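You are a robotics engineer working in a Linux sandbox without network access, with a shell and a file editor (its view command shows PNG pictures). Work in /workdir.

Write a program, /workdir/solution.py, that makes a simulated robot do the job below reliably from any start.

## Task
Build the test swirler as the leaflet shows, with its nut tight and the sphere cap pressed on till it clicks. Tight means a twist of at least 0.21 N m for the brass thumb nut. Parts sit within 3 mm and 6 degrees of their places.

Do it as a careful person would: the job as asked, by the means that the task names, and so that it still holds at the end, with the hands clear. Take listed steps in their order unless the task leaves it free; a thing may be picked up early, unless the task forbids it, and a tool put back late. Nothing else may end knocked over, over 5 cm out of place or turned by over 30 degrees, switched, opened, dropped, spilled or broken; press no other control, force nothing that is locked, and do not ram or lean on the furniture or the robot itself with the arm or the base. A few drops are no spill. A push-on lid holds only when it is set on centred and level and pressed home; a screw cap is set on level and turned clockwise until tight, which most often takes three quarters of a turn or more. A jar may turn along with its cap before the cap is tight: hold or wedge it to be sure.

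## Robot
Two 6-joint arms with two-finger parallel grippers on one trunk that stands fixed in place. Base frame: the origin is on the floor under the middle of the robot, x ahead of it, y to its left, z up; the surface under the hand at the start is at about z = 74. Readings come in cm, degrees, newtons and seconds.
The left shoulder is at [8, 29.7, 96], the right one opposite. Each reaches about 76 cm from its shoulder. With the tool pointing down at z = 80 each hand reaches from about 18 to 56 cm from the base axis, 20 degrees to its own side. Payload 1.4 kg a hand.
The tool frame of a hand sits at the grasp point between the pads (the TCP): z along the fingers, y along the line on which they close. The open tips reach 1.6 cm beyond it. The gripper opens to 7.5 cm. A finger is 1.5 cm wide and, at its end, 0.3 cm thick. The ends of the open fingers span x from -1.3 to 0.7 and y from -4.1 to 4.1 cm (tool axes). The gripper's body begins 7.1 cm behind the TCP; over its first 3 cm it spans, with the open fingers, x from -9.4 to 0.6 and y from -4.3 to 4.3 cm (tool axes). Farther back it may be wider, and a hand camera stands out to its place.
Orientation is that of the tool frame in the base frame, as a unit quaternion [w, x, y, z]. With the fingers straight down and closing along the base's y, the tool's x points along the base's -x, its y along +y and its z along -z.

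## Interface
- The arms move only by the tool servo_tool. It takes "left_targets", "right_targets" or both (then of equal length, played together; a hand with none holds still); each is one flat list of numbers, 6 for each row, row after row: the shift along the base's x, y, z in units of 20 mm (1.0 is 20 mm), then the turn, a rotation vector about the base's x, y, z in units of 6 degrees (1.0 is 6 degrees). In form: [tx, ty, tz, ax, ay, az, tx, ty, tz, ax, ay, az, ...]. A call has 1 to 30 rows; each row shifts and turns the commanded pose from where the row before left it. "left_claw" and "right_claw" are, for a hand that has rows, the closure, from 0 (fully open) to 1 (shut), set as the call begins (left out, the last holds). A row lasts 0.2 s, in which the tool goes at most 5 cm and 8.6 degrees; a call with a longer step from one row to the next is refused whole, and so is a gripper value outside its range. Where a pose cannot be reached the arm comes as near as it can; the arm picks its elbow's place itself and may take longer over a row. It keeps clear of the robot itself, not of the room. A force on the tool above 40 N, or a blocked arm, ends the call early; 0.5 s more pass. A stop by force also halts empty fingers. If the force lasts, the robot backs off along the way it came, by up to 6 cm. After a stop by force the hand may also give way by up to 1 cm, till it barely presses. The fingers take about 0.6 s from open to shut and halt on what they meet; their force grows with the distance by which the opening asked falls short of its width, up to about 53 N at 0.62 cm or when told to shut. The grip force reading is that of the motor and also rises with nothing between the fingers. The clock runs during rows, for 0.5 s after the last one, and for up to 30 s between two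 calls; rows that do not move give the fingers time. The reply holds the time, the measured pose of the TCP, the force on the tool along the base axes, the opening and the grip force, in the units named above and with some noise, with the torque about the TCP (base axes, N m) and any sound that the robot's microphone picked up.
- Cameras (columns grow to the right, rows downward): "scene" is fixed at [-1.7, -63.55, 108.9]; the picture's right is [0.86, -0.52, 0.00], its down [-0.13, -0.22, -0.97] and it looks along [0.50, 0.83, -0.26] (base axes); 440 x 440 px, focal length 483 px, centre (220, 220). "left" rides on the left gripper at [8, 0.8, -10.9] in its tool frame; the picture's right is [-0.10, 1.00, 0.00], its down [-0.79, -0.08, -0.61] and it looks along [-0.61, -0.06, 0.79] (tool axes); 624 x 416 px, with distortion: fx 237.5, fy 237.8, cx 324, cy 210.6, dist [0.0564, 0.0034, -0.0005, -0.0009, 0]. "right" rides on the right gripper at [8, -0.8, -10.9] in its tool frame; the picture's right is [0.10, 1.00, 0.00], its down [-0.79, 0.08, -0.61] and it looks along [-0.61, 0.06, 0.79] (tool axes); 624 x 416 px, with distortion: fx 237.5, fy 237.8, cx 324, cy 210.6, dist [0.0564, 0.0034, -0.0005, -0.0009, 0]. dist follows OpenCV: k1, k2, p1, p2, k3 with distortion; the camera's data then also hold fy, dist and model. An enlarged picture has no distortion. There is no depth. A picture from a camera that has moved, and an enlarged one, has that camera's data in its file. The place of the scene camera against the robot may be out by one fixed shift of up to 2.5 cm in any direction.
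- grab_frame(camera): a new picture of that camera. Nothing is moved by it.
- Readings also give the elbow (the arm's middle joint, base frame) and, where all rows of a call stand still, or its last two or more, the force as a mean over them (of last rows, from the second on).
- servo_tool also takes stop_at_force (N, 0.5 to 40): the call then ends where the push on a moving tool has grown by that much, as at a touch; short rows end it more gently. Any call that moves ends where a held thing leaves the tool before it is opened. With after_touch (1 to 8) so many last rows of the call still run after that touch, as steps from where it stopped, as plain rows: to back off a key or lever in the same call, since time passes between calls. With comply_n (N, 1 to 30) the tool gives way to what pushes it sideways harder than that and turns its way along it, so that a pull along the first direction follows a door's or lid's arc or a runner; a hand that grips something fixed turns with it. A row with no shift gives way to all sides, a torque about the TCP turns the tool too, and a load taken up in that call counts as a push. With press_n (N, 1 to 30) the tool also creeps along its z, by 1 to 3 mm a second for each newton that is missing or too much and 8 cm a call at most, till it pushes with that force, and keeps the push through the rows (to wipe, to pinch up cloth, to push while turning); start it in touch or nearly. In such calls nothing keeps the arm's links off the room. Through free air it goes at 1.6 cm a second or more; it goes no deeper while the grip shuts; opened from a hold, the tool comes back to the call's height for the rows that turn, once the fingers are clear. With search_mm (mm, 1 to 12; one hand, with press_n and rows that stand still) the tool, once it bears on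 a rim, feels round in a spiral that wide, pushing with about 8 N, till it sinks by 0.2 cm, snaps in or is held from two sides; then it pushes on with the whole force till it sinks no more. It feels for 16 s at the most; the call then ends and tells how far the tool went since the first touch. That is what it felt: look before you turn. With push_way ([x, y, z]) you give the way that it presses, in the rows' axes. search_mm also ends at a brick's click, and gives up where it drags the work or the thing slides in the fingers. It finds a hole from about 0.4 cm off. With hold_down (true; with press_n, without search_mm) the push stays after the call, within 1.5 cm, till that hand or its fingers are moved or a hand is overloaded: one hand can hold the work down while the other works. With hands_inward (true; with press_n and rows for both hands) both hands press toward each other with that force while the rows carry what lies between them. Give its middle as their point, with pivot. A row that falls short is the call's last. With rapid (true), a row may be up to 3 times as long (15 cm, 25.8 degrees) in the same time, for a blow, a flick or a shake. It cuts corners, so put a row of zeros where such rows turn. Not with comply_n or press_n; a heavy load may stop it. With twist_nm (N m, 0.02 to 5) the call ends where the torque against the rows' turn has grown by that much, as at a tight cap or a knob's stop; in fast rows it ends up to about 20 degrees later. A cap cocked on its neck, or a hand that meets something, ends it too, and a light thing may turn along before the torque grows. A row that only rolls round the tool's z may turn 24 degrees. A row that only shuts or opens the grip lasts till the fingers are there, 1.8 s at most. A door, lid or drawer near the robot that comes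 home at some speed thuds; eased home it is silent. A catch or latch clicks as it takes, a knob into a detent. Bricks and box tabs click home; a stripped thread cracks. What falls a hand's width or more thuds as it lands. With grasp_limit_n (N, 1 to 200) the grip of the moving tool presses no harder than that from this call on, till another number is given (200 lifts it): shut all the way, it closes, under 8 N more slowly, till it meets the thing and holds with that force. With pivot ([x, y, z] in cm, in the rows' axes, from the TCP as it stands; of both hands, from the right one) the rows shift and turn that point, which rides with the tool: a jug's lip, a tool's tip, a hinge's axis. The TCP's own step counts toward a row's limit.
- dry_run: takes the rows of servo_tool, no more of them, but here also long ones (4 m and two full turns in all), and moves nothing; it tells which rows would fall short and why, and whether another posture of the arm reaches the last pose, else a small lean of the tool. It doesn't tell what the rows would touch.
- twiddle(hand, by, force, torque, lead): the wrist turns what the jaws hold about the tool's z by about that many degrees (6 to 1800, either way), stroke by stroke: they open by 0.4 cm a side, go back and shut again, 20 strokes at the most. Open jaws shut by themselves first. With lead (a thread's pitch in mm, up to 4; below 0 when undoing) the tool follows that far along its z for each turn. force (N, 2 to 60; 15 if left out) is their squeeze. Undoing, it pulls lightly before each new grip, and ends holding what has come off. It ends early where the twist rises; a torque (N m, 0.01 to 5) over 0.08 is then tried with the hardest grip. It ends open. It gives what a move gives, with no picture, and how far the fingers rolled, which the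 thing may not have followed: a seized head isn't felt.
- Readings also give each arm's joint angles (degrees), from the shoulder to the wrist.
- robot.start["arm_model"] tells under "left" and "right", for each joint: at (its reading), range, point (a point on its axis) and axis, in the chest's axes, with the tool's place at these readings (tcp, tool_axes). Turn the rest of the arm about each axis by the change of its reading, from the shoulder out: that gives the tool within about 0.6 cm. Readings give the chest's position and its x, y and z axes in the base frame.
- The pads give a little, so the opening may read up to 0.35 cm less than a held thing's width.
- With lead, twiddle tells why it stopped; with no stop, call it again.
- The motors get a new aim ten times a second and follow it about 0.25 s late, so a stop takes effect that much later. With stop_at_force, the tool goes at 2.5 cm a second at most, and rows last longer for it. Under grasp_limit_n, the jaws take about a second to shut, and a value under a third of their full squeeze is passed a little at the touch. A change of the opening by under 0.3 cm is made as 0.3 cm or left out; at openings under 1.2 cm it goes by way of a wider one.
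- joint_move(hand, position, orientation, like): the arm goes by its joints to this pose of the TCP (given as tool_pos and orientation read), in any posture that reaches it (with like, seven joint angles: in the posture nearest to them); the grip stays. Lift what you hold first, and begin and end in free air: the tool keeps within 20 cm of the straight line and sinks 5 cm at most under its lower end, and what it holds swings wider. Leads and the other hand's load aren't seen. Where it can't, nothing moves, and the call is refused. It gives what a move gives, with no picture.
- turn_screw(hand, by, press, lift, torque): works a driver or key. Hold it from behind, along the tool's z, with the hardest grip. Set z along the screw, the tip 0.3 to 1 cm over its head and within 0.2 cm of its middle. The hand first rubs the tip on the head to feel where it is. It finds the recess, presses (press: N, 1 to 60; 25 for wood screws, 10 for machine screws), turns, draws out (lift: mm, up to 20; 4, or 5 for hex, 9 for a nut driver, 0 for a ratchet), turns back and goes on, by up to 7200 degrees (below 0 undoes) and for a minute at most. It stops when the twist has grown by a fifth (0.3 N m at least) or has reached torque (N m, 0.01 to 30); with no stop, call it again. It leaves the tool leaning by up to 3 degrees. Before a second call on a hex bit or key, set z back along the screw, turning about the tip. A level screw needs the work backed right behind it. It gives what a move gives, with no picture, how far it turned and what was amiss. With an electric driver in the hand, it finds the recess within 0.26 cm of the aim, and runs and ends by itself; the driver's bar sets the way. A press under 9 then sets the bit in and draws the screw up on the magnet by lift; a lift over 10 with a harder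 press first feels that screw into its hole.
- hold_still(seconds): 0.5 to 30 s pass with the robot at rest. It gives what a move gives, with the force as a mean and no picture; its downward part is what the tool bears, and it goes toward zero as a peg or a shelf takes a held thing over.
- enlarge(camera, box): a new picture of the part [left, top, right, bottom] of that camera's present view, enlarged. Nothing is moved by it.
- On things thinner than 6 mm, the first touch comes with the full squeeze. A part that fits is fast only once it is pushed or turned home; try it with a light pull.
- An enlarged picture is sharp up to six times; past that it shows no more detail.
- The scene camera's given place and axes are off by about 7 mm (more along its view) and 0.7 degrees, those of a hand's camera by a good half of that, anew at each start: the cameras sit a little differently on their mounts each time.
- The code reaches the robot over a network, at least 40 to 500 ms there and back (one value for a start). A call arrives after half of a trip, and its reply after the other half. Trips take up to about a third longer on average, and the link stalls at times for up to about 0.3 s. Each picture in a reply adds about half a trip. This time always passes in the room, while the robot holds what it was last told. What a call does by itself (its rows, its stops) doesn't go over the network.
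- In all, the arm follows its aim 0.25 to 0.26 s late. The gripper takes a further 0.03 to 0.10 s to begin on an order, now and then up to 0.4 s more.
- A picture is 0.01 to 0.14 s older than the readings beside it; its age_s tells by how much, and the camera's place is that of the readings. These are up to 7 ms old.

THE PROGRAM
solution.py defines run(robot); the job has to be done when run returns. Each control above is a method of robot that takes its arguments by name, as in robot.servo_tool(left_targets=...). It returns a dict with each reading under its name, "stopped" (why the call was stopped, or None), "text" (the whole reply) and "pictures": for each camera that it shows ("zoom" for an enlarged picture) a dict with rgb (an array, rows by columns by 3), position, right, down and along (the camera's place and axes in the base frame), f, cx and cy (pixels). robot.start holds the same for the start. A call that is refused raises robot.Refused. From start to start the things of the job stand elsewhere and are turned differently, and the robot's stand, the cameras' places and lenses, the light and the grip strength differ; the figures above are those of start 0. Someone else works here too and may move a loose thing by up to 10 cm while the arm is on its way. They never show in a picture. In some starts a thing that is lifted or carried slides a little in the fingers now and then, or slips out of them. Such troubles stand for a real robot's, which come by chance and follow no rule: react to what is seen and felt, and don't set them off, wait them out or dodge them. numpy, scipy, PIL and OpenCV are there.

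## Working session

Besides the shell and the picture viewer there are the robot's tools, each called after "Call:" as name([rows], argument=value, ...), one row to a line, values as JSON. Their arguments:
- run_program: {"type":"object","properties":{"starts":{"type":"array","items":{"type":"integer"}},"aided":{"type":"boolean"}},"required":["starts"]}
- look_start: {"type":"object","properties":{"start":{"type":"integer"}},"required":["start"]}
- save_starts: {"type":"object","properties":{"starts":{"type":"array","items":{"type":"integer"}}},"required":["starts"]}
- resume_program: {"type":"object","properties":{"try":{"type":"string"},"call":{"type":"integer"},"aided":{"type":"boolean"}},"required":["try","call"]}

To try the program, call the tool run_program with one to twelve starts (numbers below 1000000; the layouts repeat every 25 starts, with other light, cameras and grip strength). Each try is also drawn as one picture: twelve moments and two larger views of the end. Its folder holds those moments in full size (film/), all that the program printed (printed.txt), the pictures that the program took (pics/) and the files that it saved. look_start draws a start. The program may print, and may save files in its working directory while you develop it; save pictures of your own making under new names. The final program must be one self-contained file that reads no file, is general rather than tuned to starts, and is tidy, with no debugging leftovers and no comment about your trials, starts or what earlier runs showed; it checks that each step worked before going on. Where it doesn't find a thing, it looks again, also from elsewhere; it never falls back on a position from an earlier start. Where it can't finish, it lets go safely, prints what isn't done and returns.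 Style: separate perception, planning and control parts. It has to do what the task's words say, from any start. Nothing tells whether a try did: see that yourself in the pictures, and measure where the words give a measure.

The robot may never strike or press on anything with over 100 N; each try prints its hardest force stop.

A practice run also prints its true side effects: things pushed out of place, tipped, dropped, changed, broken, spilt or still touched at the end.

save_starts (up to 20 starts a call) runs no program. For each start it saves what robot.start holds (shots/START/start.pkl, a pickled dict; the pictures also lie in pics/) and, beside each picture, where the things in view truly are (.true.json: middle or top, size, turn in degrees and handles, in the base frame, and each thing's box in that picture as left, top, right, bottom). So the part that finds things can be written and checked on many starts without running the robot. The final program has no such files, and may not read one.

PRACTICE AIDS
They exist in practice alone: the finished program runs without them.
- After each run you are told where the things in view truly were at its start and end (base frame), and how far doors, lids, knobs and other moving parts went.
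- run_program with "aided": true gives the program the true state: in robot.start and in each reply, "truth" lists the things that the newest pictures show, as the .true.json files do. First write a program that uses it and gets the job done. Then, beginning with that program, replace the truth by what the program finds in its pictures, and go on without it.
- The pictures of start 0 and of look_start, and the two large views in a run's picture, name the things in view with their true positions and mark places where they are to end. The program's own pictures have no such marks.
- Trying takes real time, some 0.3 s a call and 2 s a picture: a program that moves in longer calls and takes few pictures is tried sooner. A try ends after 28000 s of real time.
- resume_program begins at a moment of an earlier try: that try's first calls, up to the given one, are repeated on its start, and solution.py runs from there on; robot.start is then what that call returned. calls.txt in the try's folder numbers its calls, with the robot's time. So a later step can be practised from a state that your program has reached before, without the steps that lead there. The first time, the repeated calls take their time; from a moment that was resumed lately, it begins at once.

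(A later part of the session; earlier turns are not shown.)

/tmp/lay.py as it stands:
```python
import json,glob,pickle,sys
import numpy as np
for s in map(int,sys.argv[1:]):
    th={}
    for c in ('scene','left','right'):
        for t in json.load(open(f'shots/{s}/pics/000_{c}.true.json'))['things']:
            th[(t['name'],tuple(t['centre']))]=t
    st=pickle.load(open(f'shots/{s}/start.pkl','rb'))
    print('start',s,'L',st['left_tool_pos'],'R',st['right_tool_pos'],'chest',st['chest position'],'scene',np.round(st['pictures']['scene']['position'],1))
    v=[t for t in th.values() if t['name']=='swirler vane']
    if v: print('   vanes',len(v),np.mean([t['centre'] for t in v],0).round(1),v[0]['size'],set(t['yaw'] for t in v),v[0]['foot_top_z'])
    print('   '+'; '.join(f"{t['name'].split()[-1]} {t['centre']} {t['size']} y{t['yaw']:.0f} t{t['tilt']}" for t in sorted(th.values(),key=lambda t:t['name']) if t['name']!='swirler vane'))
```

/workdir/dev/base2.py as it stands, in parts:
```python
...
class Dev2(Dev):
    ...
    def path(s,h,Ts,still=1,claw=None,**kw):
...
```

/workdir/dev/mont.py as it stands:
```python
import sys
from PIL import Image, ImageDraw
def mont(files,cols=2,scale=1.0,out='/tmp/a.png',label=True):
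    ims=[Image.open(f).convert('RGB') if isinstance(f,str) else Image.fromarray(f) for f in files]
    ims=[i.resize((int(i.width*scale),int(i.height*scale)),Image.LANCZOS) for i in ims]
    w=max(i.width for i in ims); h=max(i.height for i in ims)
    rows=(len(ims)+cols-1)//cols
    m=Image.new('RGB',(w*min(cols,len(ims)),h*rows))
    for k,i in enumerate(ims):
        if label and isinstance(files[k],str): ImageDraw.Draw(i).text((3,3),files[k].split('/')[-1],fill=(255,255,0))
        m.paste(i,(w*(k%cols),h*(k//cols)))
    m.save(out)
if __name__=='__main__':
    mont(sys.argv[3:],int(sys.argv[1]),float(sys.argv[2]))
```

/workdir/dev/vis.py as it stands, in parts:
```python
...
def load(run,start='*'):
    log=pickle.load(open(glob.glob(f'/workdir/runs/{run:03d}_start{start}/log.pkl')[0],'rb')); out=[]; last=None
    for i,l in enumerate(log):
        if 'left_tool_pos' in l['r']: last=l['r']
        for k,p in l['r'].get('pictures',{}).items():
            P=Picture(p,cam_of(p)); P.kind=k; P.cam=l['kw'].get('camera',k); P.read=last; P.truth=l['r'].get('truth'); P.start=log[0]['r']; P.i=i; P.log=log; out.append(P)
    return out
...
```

View /workdir/start0/pics/000_scene.png

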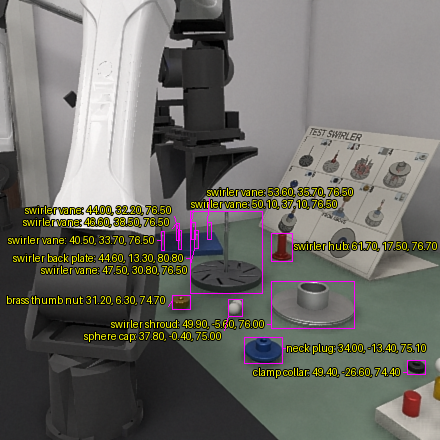

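```bash
cd /workdir; cat solution.py; ls runs/004_start0/pics | tr '\n' ' '; python3 /tmp/lay.py 0 1 2 3 4 5 6 7 8 9 10 11 | cut -c1-700
```

```text
import sys; sys.path.insert(0,'/workdir/dev')
from base2 import *
def run(robot):
    d=Dev2(robot); rng=np.random.default_rng(int(robot.start['left_tool_pos'][0]*100))
    home={'left':tool([27,38,94]),'right':tool([27,-30,94])}
    d.jgo('right',home['right'])
    for h,N in (('left',36),('right',24)):
        n=0
        d.path(h,[],still=4,claw=1 if h=='right' else 0)
        while n<N:
            pl=np.array(d.truth('plate')[0]['centre'])*[1,1,0]+[0,0,75.3]
            p=pl+[*rng.uniform(-22,14,1),*rng.uniform(-22,22,1),0]; p[2]=rng.uniform(82,98)
            b=heading(p[:2]-d.ch[h].base)
            R=turn(z=b)@turn(y=-rng.uniform(-5,45))@turn(x=rng.uniform(-20,20))@turn(z=rng.uniform(-110,110))@POINTING_DOWN
            T=shift(*p)@R; hi=T.copy(); hi[2,3]=max(p[2],92)
            if not(d.ok(h,T) and d.ok(h,hi)) or p[0]>58 or p[1]>38: continue
            cam=apply(T,[8,0,-10.9]); v=apply(inv(T),pl)-[8,0,-10.9]; a=np.degrees(np.arctan2(-v[0],v[2]))
            if not(8<a<28 and abs(np.degrees(np.arctan2(v[1],v[2])))<25 and norm(v)<36): continue
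            box=np.array(list(itertools.product(np.linspace(-10,11,8),np.linspace(-7,7,6),(-7,-12))))
            hand=apply(T,np.r_[box,[[0,y,z] for y in(-4,0,4) for z in(2,-2,-5)],[[-5,y,-3] for y in(-5,0,5)]])
            if hand[hand[:,2]<90].size and norm(hand[hand[:,2]<90][:,:2]-pl[:2],axis=1).min()<4: continue
            if hand[:,0].max()>66 or hand[:,2].min()<80: continue
            d.jgo(h,hi,still=0); d.lgo(h,T,still=2); d.zoom(h,pl,norm(v)/11.5); d.lgo(h,hi,still=0); n+=1
        if h=='left':
            d.jgo(h,home[h])
    d.jgo('right',tool([35,-15,92],0))
    for yaw in (50,-40):
        for c in (1,0):
            d.jgo('right',tool([35,-15,92],yaw),claw=c,still=5); d.zoom('scene',apply(d.T('right'),[-1,0,-7]),2.2); d.zoom('scene',apply(d.T('right'),[-1,0,-1]),6 if c else 5)
    for h in HANDS:
        d.jgo(h,tool([34,22 if h=='left' else -15,88],0))
        for c in (0,.3,.6,.9,1):
            d.path(h,[],claw=c,still=5); d.call('grab_frame',camera=h); d.zoom(h,apply(d.T(h),[0,0,-1]),3.2)
    d.save()
000_left.json 000_left.png 000_right.json 000_right.png 000_scene.json 000_scene.png 003_left.json 003_left.png 005_zoom.json 005_zoom.png 006_zoom.json 006_zoom.png 008_left.json 008_left.png 009_zoom.json 009_zoom.png 010_zoom.json 010_zoom.png 013_left.json 013_left.png 014_zoom.json 014_zoom.png 015_zoom.json 015_zoom.png 017_left.json 017_left.png 018_zoom.json 018_zoom.png 019_zoom.json 019_zoom.png 022_left.json 022_left.png 023_zoom.json 023_zoom.png 025_left.json 025_left.png 027_zoom.json 027_zoom.png 032_left.json 032_left.png 033_zoom.json 033_zoom.png 034_zoom.json 034_zoom.png 037_left.json 037_left.png 038_zoom.json 038_zoom.png 040_left.json 040_left.png 041_zoom.json 041_zoom.png 045_right.json 045_right.png 046_zoom.json 046_zoom.png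 049_right.json 049_right.png 050_zoom.json 050_zoom.png 053_right.json 053_right.png 055_zoom.json 055_zoom.png 057_right.json 057_right.png 058_zoom.json 058_zoom.png start 0 L [29.69, 25.86, 96.0] R [27.18, -2.3, 95.89] chest [-0.01, 0.01, 95.97] scene [ -1.7 -63.6 108.9]
   vanes 9 [44.6 36.1 76.5] [3.6, 0.5, 4.2] {-112.0} [74.4, 78.6]
   nut [31.2, 6.3, 74.7] [3.0, 3.0, 1.5] y-164 t0; collar [49.4, -26.6, 74.4] [2.2, 2.2, 0.8] y89 t0; plug [34.0, -13.4, 75.1] [5.2, 5.2, 2.3] y98 t0; cap [37.8, -0.4, 75.0] [2.0, 2.0, 3.2] y42 t87; plate [44.6, 13.3, 80.8] [14.0, 14.0, 13.6] y-177 t0; hub [61.7, 17.5, 76.7] [4.4, 4.4, 5.4] y96 t0; shroud [49.9, -5.6, 76.0] [13.7, 13.7, 4.0] y76 t0
start 1 L [30.34, 44.63, 95.88] R [31.6, -34.87, 95.34] chest [-0.01, 0.01, 96.0] scene [ -4.9 -44.1 155.1]
   vanes 9 [51.5 47.1 76.5] [3.6, 0.5, 4.2] {-75.0} [74.4, 78.6]
   nut [62.5, 20.5, 74.7] [3.0, 3.0, 1.5] y170 t0; collar [37.6, 11.0, 74.4] [2.2, 2.2, 0.8] y160 t0; plug [31.0, 2.3, 75.1] [5.2, 5.2, 2.3] y79 t0; cap [38.8, 1.0, 75.0] [2.0, 2.0, 3.2] y38 t87; plate [49.8, 22.4, 80.8] [14.0, 14.0, 13.6] y-99 t0; hub [31.1, 14.7, 76.7] [4.4, 4.4, 5.4] y67 t0; shroud [55.1, 1.0, 76.0] [13.7, 13.7, 4.0] y-138 t0
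start 2 L [33.56, 39.65, 95.99] R [27.23, -2.08, 95.92] chest [-0.01, 0.01, 96.03] scene [ 15.4  -5.4 170.6]
   vanes 9 [38.5 35.8 76.5] [3.6, 0.5, 4.2] {-108.0} [74.4, 78.6]
   nut [31.1, -7.2, 74.7] [3.0, 3.0, 1.5] y-8 t0; collar [28.5, 1.7, 74.4] [2.2, 2.2, 0.8] y149 t0; plug [30.2, 11.0, 75.1] [5.2, 5.2, 2.3] y114 t0; cap [39.7, -17.3, 75.0] [2.0, 2.0, 3.2] y171 t87; plate [45.4, 12.8, 80.8] [14.0, 14.0, 13.6] y-75 t0; hub [60.9, 34.1, 76.7] [4.4, 4.4, 5.4] y101 t0; shroud [54.5, -10.1, 76.0] [13.7, 13.7, 4.0] y24 t0
start 3 L [28.7, 27.08, 95.99] R [27.12, -2.54, 95.96] chest [0.0, -0.01, 96.01] scene [   6.1 -124.4  166.5]
   vanes 9 [48.2 35.1 76.5] [3.6, 0.5, 4.2] {-117.0} [74.4, 78.6]
   nut [35.9, -20.7, 74.7] [3.0, 3.0, 1.5] y-1 t0; collar [62.1, -2.6, 74.4] [2.2, 2.2, 0.8] y129 t0; plug [34.4, 10.8, 75.1] [5.2, 5.2, 2.3] y79 t0; cap [35.6, -5.0, 75.0] [2.0, 2.0, 3.2] y-29 t87; plate [56.0, 13.5, 80.8] [14.0, 14.0, 13.6] y110 t0; hub [32.4, 23.7, 76.7] [4.4, 4.4, 5.4] y-63 t0; shroud [47.8, -7.7, 76.0] [13.7, 13.7, 4.0] y-178 t0
start 4 L [31.84, 28.07, 96.01] R [27.25, -2.88, 95.93] chest [-0.02, -0.0, 95.99] scene [ 20.  -58.6 142.8]
   vanes 9 [53.2 35.1 76.5] [3.6, 0.5, 4.2] {-108.0} [74.4, 78.6]
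   nut [35.8, 21.4, 74.7] [3.0, 3.0, 1.5] y154 t0; collar [28.7, 16.5, 74.4] [2.2, 2.2, 0.8] y-171 t0; plug [33.8, 3.6, 75.1] [5.2, 5.2, 2.3] y-165 t0; cap [35.2, -25.0, 75.0] [2.0, 2.0, 3.2] y97 t87; plate [51.2, 10.0, 80.8] [14.0, 14.0, 13.6] y-155 t0; hub [34.4, 39.3, 76.7] [4.4, 4.4, 5.4] y6 t0; shroud [49.4, -16.1, 76.0] [13.7, 13.7, 4.0] y52 t0
start 5 L [31.72, 23.41, 95.99] R [27.22, -0.97, 95.95] chest [-0.0, -0.01, 96.01] scene [ 43.7 -55.6 139.9]
   vanes 9 [50.5 31.6 76.5] [3.6, 0.5, 4.2] {-91.0} [74.4, 78.6]
   nut [44.7, -15.8, 74.7] [3.0, 3.0, 1.5] y92 t0; collar [46.0, 2.0, 74.4] [2.2, 2.2, 0.8] y-101 t0; plug [37.8, -7.8, 75.1] [5.2, 5.2, 2.3] y139 t0; cap [41.5, 2.5, 75.0] [2.0, 2.0, 3.2] y-123 t87; plate [58.6, 9.3, 80.8] [14.0, 14.0, 13.6] y-174 t0; hub [39.5, 12.3, 76.7] [4.4, 4.4, 5.4] y-174 t0; shroud [59.1, -8.5, 76.0] [13.7, 13.7, 4.0] y-78 t0
start 6 L [27.7, 18.71, 101.19] R [27.18, -2.84, 98.36] chest [0.02, -0.03, 95.99] scene [ 33.2 -53.1 145.3]
   vanes 9 [51.6 32.2 76.5] [3.6, 0.5, 4.2] {-91.0} [74.4, 78.6]
   nut [32.6, -20.0, 74.7] [3.0, 3.0, 1.5] y100 t0; collar [38.2, 12.9, 74.4] [2.2, 2.2, 0.8] y92 t0; plug [43.1, -19.7, 75.1] [5.2, 5.2, 2.3] y-134 t0; cap [57.0, -19.6, 75.0] [2.0, 2.0, 3.2] y47 t87; plate [53.9, 12.3, 80.8] [14.0, 14.0, 13.6] y152 t0; hub [36.5, 37.3, 76.7] [4.4, 4.4, 5.4] y-69 t0; shroud [48.0, -7.2, 76.0] [13.7, 13.7, 4.0] y-92 t0
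start 7 L [32.79, 21.78, 95.93] R [26.57, -6.34, 95.97] chest [0.0, 0.01, 96.0] scene [ 29.5 -52.5 149.1]
   vanes 9 [44.4 24.5 76.5] [3.6, 0.5, 4.2] {-97.0} [74.4, 78.6]
   nut [40.5, -24.0, 74.7] [3.0, 3.0, 1.5] y31 t0; collar [36.8, -2.3, 74.4] [2.2, 2.2, 0.8] y139 t0; plug [70.3, 23.8, 75.1] [5.2, 5.2, 2.3] y-174 t0; cap [46.4, -25.2, 75.0] [2.0, 2.0, 3.2] y-175 t87; plate [48.4, 5.0, 80.8] [14.0, 14.0, 13.6] y-78 t0; hub [64.9, 36.5, 76.7] [4.4, 4.4, 5.4] y45 t0; shroud [48.3, -12.9, 76.0] [13.7, 13.7, 4.0] y6 t0
start 8 L [31.02, 24.23, 95.94] R [27.13, -2.42, 96.01] chest [-0.01, -0.01, 95.99] scene [  9.3 -91.2 150.6]
   vanes 9 [52.1 27.5 76.5] [3.6, 0.5, 4.2] {-95.0} [74.4, 78.6]
   nut [31.1, 7.1, 74.7] [3.0, 3.0, 1.5] y-154 t0; collar [53.3, -9.5, 74.4] [2.2, 2.2, 0.8] y34 t0; plug [32.6, 17.8, 75.1] [5.2, 5.2, 2.3] y135 t0; cap [37.2, 2.4, 75.0] [2.0, 2.0, 3.2] y76 t87; plate [49.9, 7.2, 80.8] [14.0, 14.0, 13.6] y87 t0; hub [37.9, 31.3, 76.7] [4.4, 4.4, 5.4] y37 t0; shroud [39.3, -15.8, 76.0] [13.7, 13.7, 4.0] y36 t0
start 9 L [30.24, 25.25, 95.98] R [27.06, -3.89, 99.99] chest [0.01, -0.01, 96.01] scene [ 14.3 -81.2 169.5]
   vanes 9 [54.9 28.4 76.5] [3.6, 0.5, 4.2] {-104.0} [74.4, 78.6]
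   nut [47.8, -11.1, 74.7] [3.0, 3.0, 1.5] y-103 t0; collar [41.4, -8.0, 74.4] [2.2, 2.2, 0.8] y-151 t0; plug [37.9, 8.6, 75.1] [5.2, 5.2, 2.3] y-127 t0; cap [39.4, -20.1, 75.0] [2.0, 2.0, 3.2] y-55 t87; plate [62.5, 8.6, 80.8] [14.0, 14.0, 13.6] y-2 t0; hub [50.2, 12.2, 76.7] [4.4, 4.4, 5.4] y122 t0; shroud [54.5, -22.9, 76.0] [13.7, 13.7, 4.0] y-97 t0
start 10 L [27.49, 28.47, 95.96] R [27.2, -1.17, 95.89] chest [-0.01, 0.0, 96.01] scene [ 25.5   5.2 176. ]
   vanes 9 [53.7 31.3 76.5] [3.6, 0.5, 4.2] {-88.0} [74.4, 78.6]
   nut [41.3, 5.1, 74.7] [3.0, 3.0, 1.5] y64 t0; collar [34.5, -3.5, 74.4] [2.2, 2.2, 0.8] y68 t0; plug [34.5, 13.5, 75.1] [5.2, 5.2, 2.3] y5 t0; cap [45.8, 12.0, 75.0] [2.0, 2.0, 3.2] y100 t87; plate [60.7, 12.6, 80.8] [14.0, 14.0, 13.6] y-9 t0; hub [38.7, 26.2, 76.7] [4.4, 4.4, 5.4] y-31 t0; shroud [52.7, -5.9, 76.0] [13.7, 13.7, 4.0] y3 t0
start 11 L [28.67, 27.19, 98.52] R [27.06, 2.84, 95.8] chest [0.0, 0.01, 95.99] scene [ 32.6  35.4 169. ]
   vanes 9 [46.4 31.8 76.5] [3.6, 0.5, 4.2] {-89.0} [74.4, 78.6]
   nut [30.8, 19.6, 74.7] [3.0, 3.0, 1.5] y-147 t0; collar [28.9, -3.1, 74.4] [2.2, 2.2, 0.8] y71 t0; plug [31.0, 3.0, 75.1] [5.2, 5.2, 2.3] y-15 t0; cap [41.4, 14.8, 75.0] [2.0, 2.0, 3.2] y-175 t87; plate [53.2, 13.6, 80.8] [14.0, 14.0, 13.6] y-100 t0; hub [31.6, 39.3, 76.7] [4.4, 4.4, 5.4] y-33 t0; shroud [47.6, -7.3, 76.0] [13.7, 13.7, 4.0] y-127 t0
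```

```bash
cd /workdir; python3 dev/mont.py 4 0.62 runs/004_start0/pics/0{05,06,09,10,14,15,18,19,23,27,33,34,38,41,46,50,54,55,58}_zoom.png 2>&1 | tail -1; ls runs/004_start0/pics/*zoom.png | wc -l; python3 dev/mont.py 4 0.62 runs/004_start0/pics/*zoom.png
```

```text
FileNotFoundError: [Errno 2] No such file or directory: 'runs/004_start0/pics/054_zoom.png'
18
```

View /tmp/a.png

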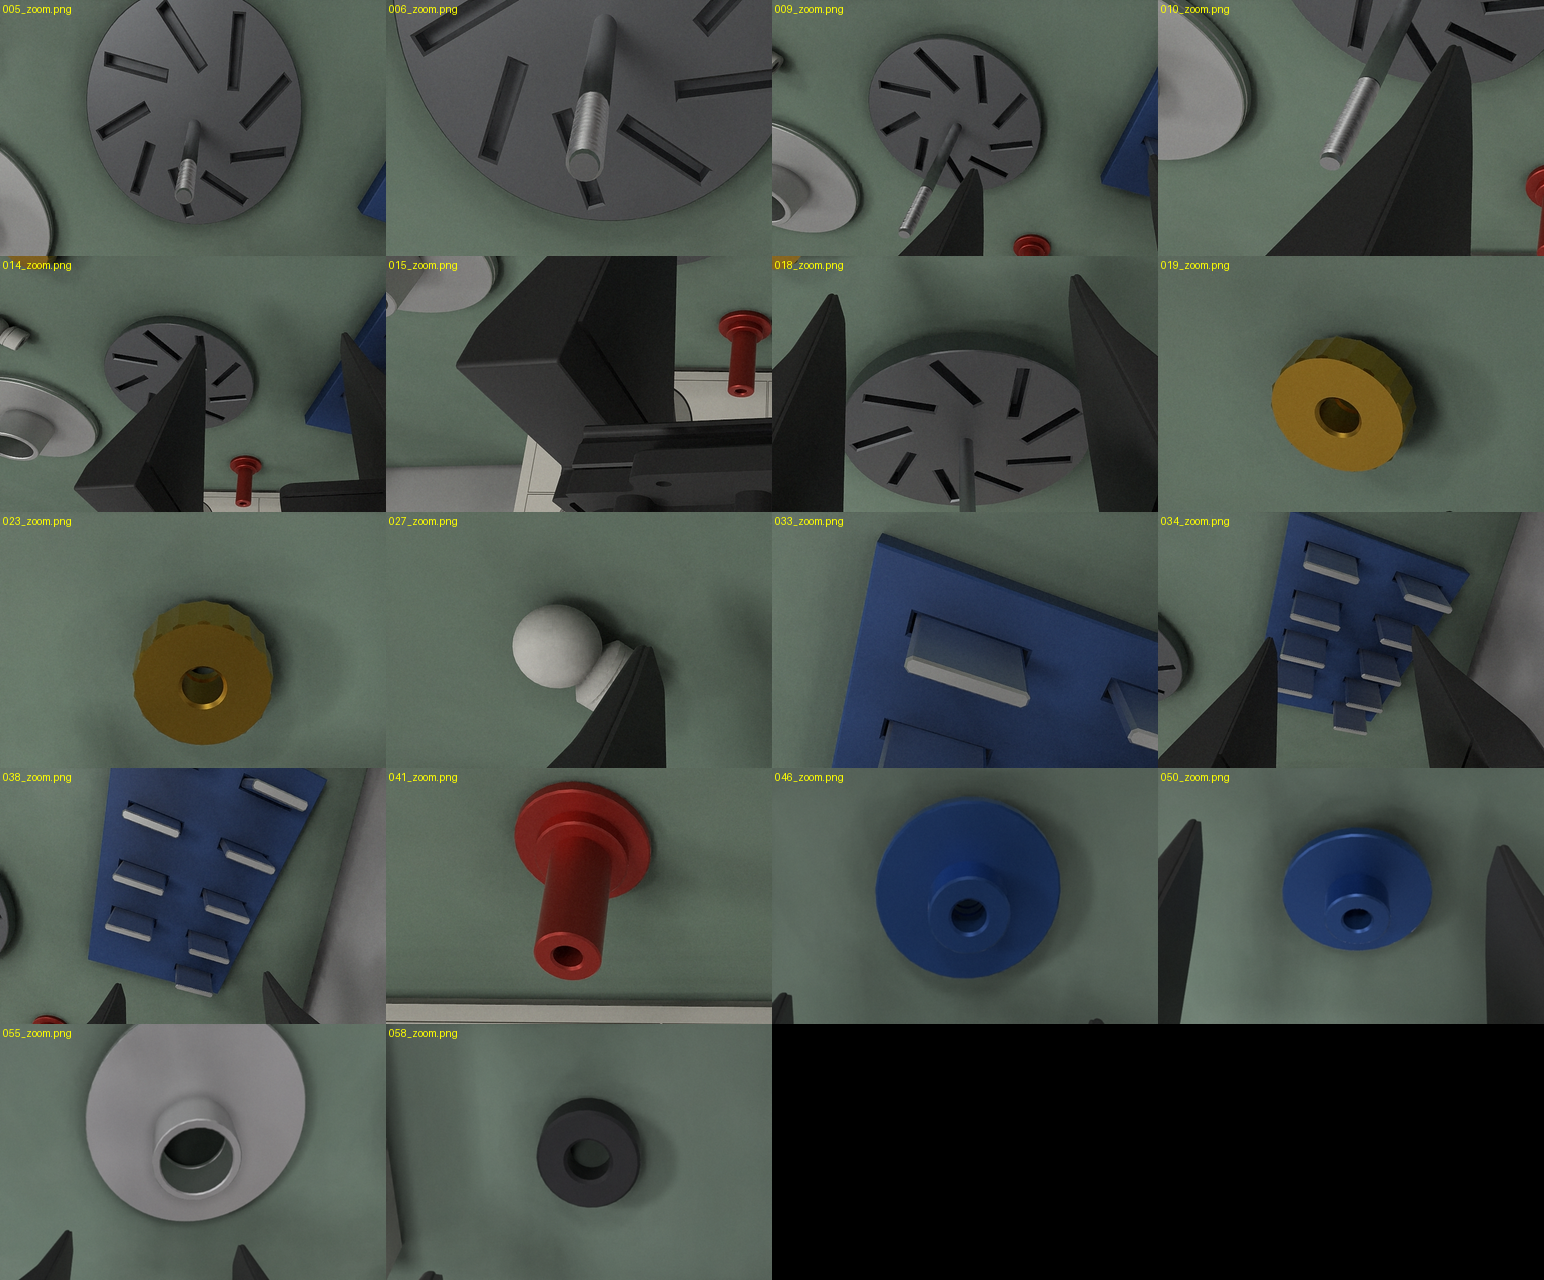

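```bash
cd /workdir; ls runs/002_start0/pics runs/003_start0/pics pics | tr '\n' ' '; python3 dev/mont.py 3 1.0 runs/003_start0/pics/*zoom.png
```

```text
pics:  runs/002_start0/pics: 000_left.json 000_left.png 000_right.json 000_right.png 000_scene.json 000_scene.png 001_zoom.json 001_zoom.png 002_zoom.json 002_zoom.png 003_zoom.json 003_zoom.png 004_zoom.json 004_zoom.png 005_zoom.json 005_zoom.png 006_zoom.json 006_zoom.png 007_zoom.json 007_zoom.png 008_zoom.json 008_zoom.png  runs/003_start0/pics: 000_left.json 000_left.png 000_right.json 000_right.png 000_scene.json 000_scene.png 075_left.json 075_left.png 078_left.json 078_left.png 080_left.json 080_left.png 082_left.json 082_left.png Traceback (most recent call last):
  File "/workdir/dev/mont.py", line 14, in <module>
    mont(sys.argv[3:],int(sys.argv[1]),float(sys.argv[2]))
    ~~~~^^^^^^^^^^^^^^^^^^^^^^^^^^^^^^^^^^^^^^^^^^^^^^^^^^
  File "/workdir/dev/mont.py", line 4, in mont
    ims=[Image.open(f).convert('RGB') if isinstance(f,str) else Image.fromarray(f) for f in files]
         ~~~~~~~~~~^^^
    fp = builtins.open(filename, "rb")
FileNotFoundError: [Errno 2] No such file or directory: 'runs/003_start0/pics/*zoom.png'
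```

View /tmp/a.png

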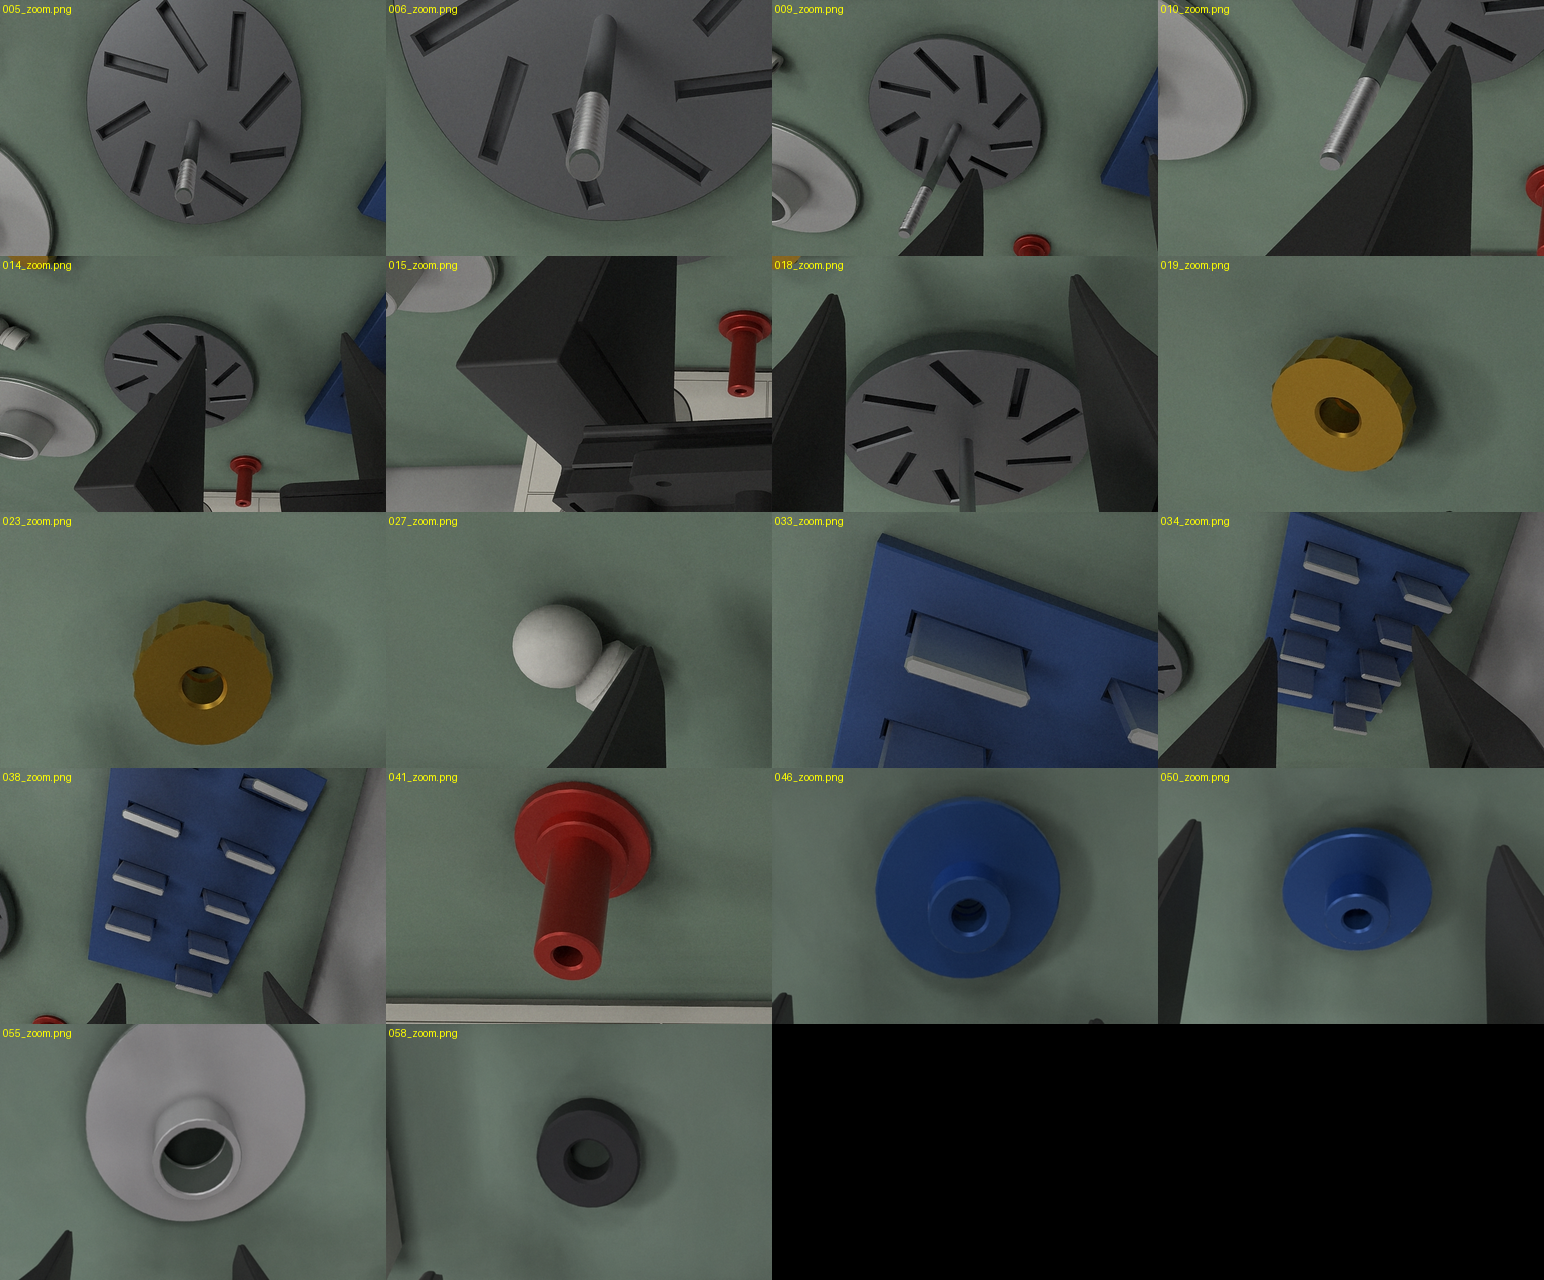

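```bash
cd /workdir; python3 dev/mont.py 4 0.8 runs/002_start0/pics/*zoom.png
```

```text
(no output)
```

View /tmp/a.png

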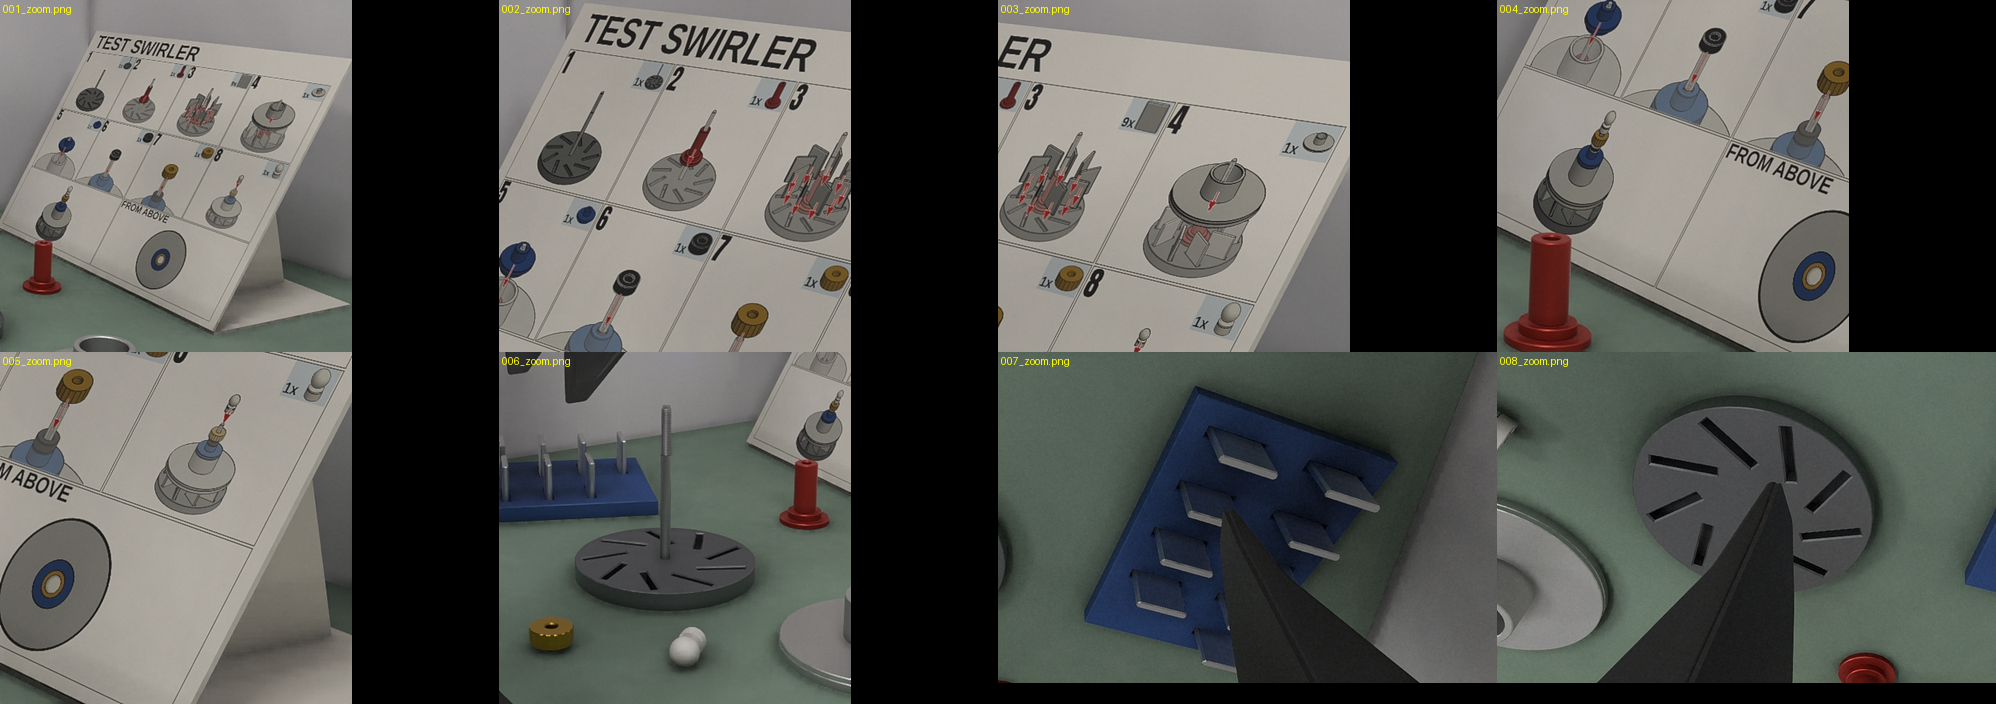

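```bash
cd /workdir
python3 - <<'E'
import pickle,sys
sys.path.insert(0,'dev')
import numpy as np
np.set_printoptions(precision=3,suppress=True,linewidth=170)
c=pickle.load(open('dev/calib.pkl','rb')); print(type(c)); 
for k,v in (c.items() if isinstance(c,dict) else enumerate(c)): print(k, v if not isinstance(v,(list,tuple)) else (len(v),type(v[0])))
from vis import *
P=load(6,0)
for p in P[-22:]: print(p.i,p.kind,p.cam,p.read.get(p.cam+'_finger_gap'),p.focal.round(0),end=' | ')
print(P[5].read['text'])
print({k:v for k,v in P[5].log[P[5].i]['r']['pictures']['zoom'].items() if k!='rgb'})
print({k:v for k,v in P[5].start['pictures']['left'].items() if k!='rgb'})
E
```

```text
<class 'dict'>
0 (60, <class 'dict'>)
2 (60, <class 'dict'>)
8 (60, <class 'dict'>)
256 zoom scene None [1062. 1062.] | 257 zoom scene None [2415. 2415.] | 260 left left 7.5 [238. 238.] | 261 zoom left 7.5 [760. 760.] | 263 left left 5.3 [238. 238.] | 264 zoom left 5.3 [760. 760.] | 266 left left 3.0 [238. 238.] | 267 zoom left 3.0 [760. 760.] | 269 left left 0.8 [238. 238.] | 270 zoom left 0.8 [760. 760.] | 272 left left 0.0 [238. 238.] | 273 zoom left 0.0 [760. 760.] | 276 right right 7.44 [238. 238.] | 277 zoom right 7.44 [760. 760.] | 279 right right 5.24 [238. 238.] | 280 zoom right 5.24 [760. 760.] | 282 right right 2.96 [238. 238.] | 283 zoom right 2.96 [760. 760.] | 285 right right 0.7 [238. 238.] | 286 zoom right 0.7 [760. 760.] | 288 right right 0.0 [238. 238.] | 289 zoom right 0.0 [760. 760.] | clock: 20.6
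left_tool_pos: [44.38, 15.91, 95.92]
left_orientation: [0.026, 0.62, 0.776, 0.111]
left_ft_force: [-1.6, 1.1, -0.3]
left_mean force: [-1.21, 0.65, -0.29]
left_ft_torque: [-0.01, 0.02, 0.01]
left_finger_gap: 7.5
left_finger_force: 0.0
left_joint angles: [29.6, 32.1, 0.0, 70.2, 72.7, 102.1, -48.2]
left_elbow: [19.93, 22.09, 118.42]
right_tool_pos: [26.97, -29.96, 93.95]
right_orientation: [-0.001, 0.0, 1.0, -0.006]
right_ft_force: [0.2, 0.4, 0.3]
right_mean force: [0.75, 0.31, 0.06]
right_ft_torque: [-0.04, 0.02, 0.02]
right_finger_gap: 7.5
right_finger_force: 0.0
right_joint angles: [0.6, -3.1, 0.0, 116.9, 66.3, 90.7, 0.6]
right_elbow: [6.6, -30.0, 122.41]
left joints allow a turn about the tool's z of: [70.0, -170.0]
chest position: [-0.01, 0.01, 95.97]
chest axes: [[1.0, 0.0, 0.0], [0.0, 1.0, 0.0], [0.0, 0.0, 1.0]]
{'position': array([ 41.41,  22.17, 107.52]), 'right': array([0.975, 0.111, 0.195]), 'down': array([-0.002, -0.864,  0.504]), 'along': array([ 0.224, -0.492, -0.842]), 'f': 699.3, 'cx': 395.4, 'cy': 391.5, 'age_s': 0.018}
{'position': array([ 21.81,  26.59, 106.98]), 'right': array([ 0.098,  0.995, -0.006]), 'down': array([ 0.79 , -0.074,  0.609]), 'along': array([ 0.605, -0.065, -0.793]), 'f': 237.5, 'cx': 324.0, 'cy': 210.6, 'fy': 237.8, 'dist': array([ 0.056,  0.003, -0.001, -0.001,  0.   ]), 'model': 'radial', 'age_s': 0.041}
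```

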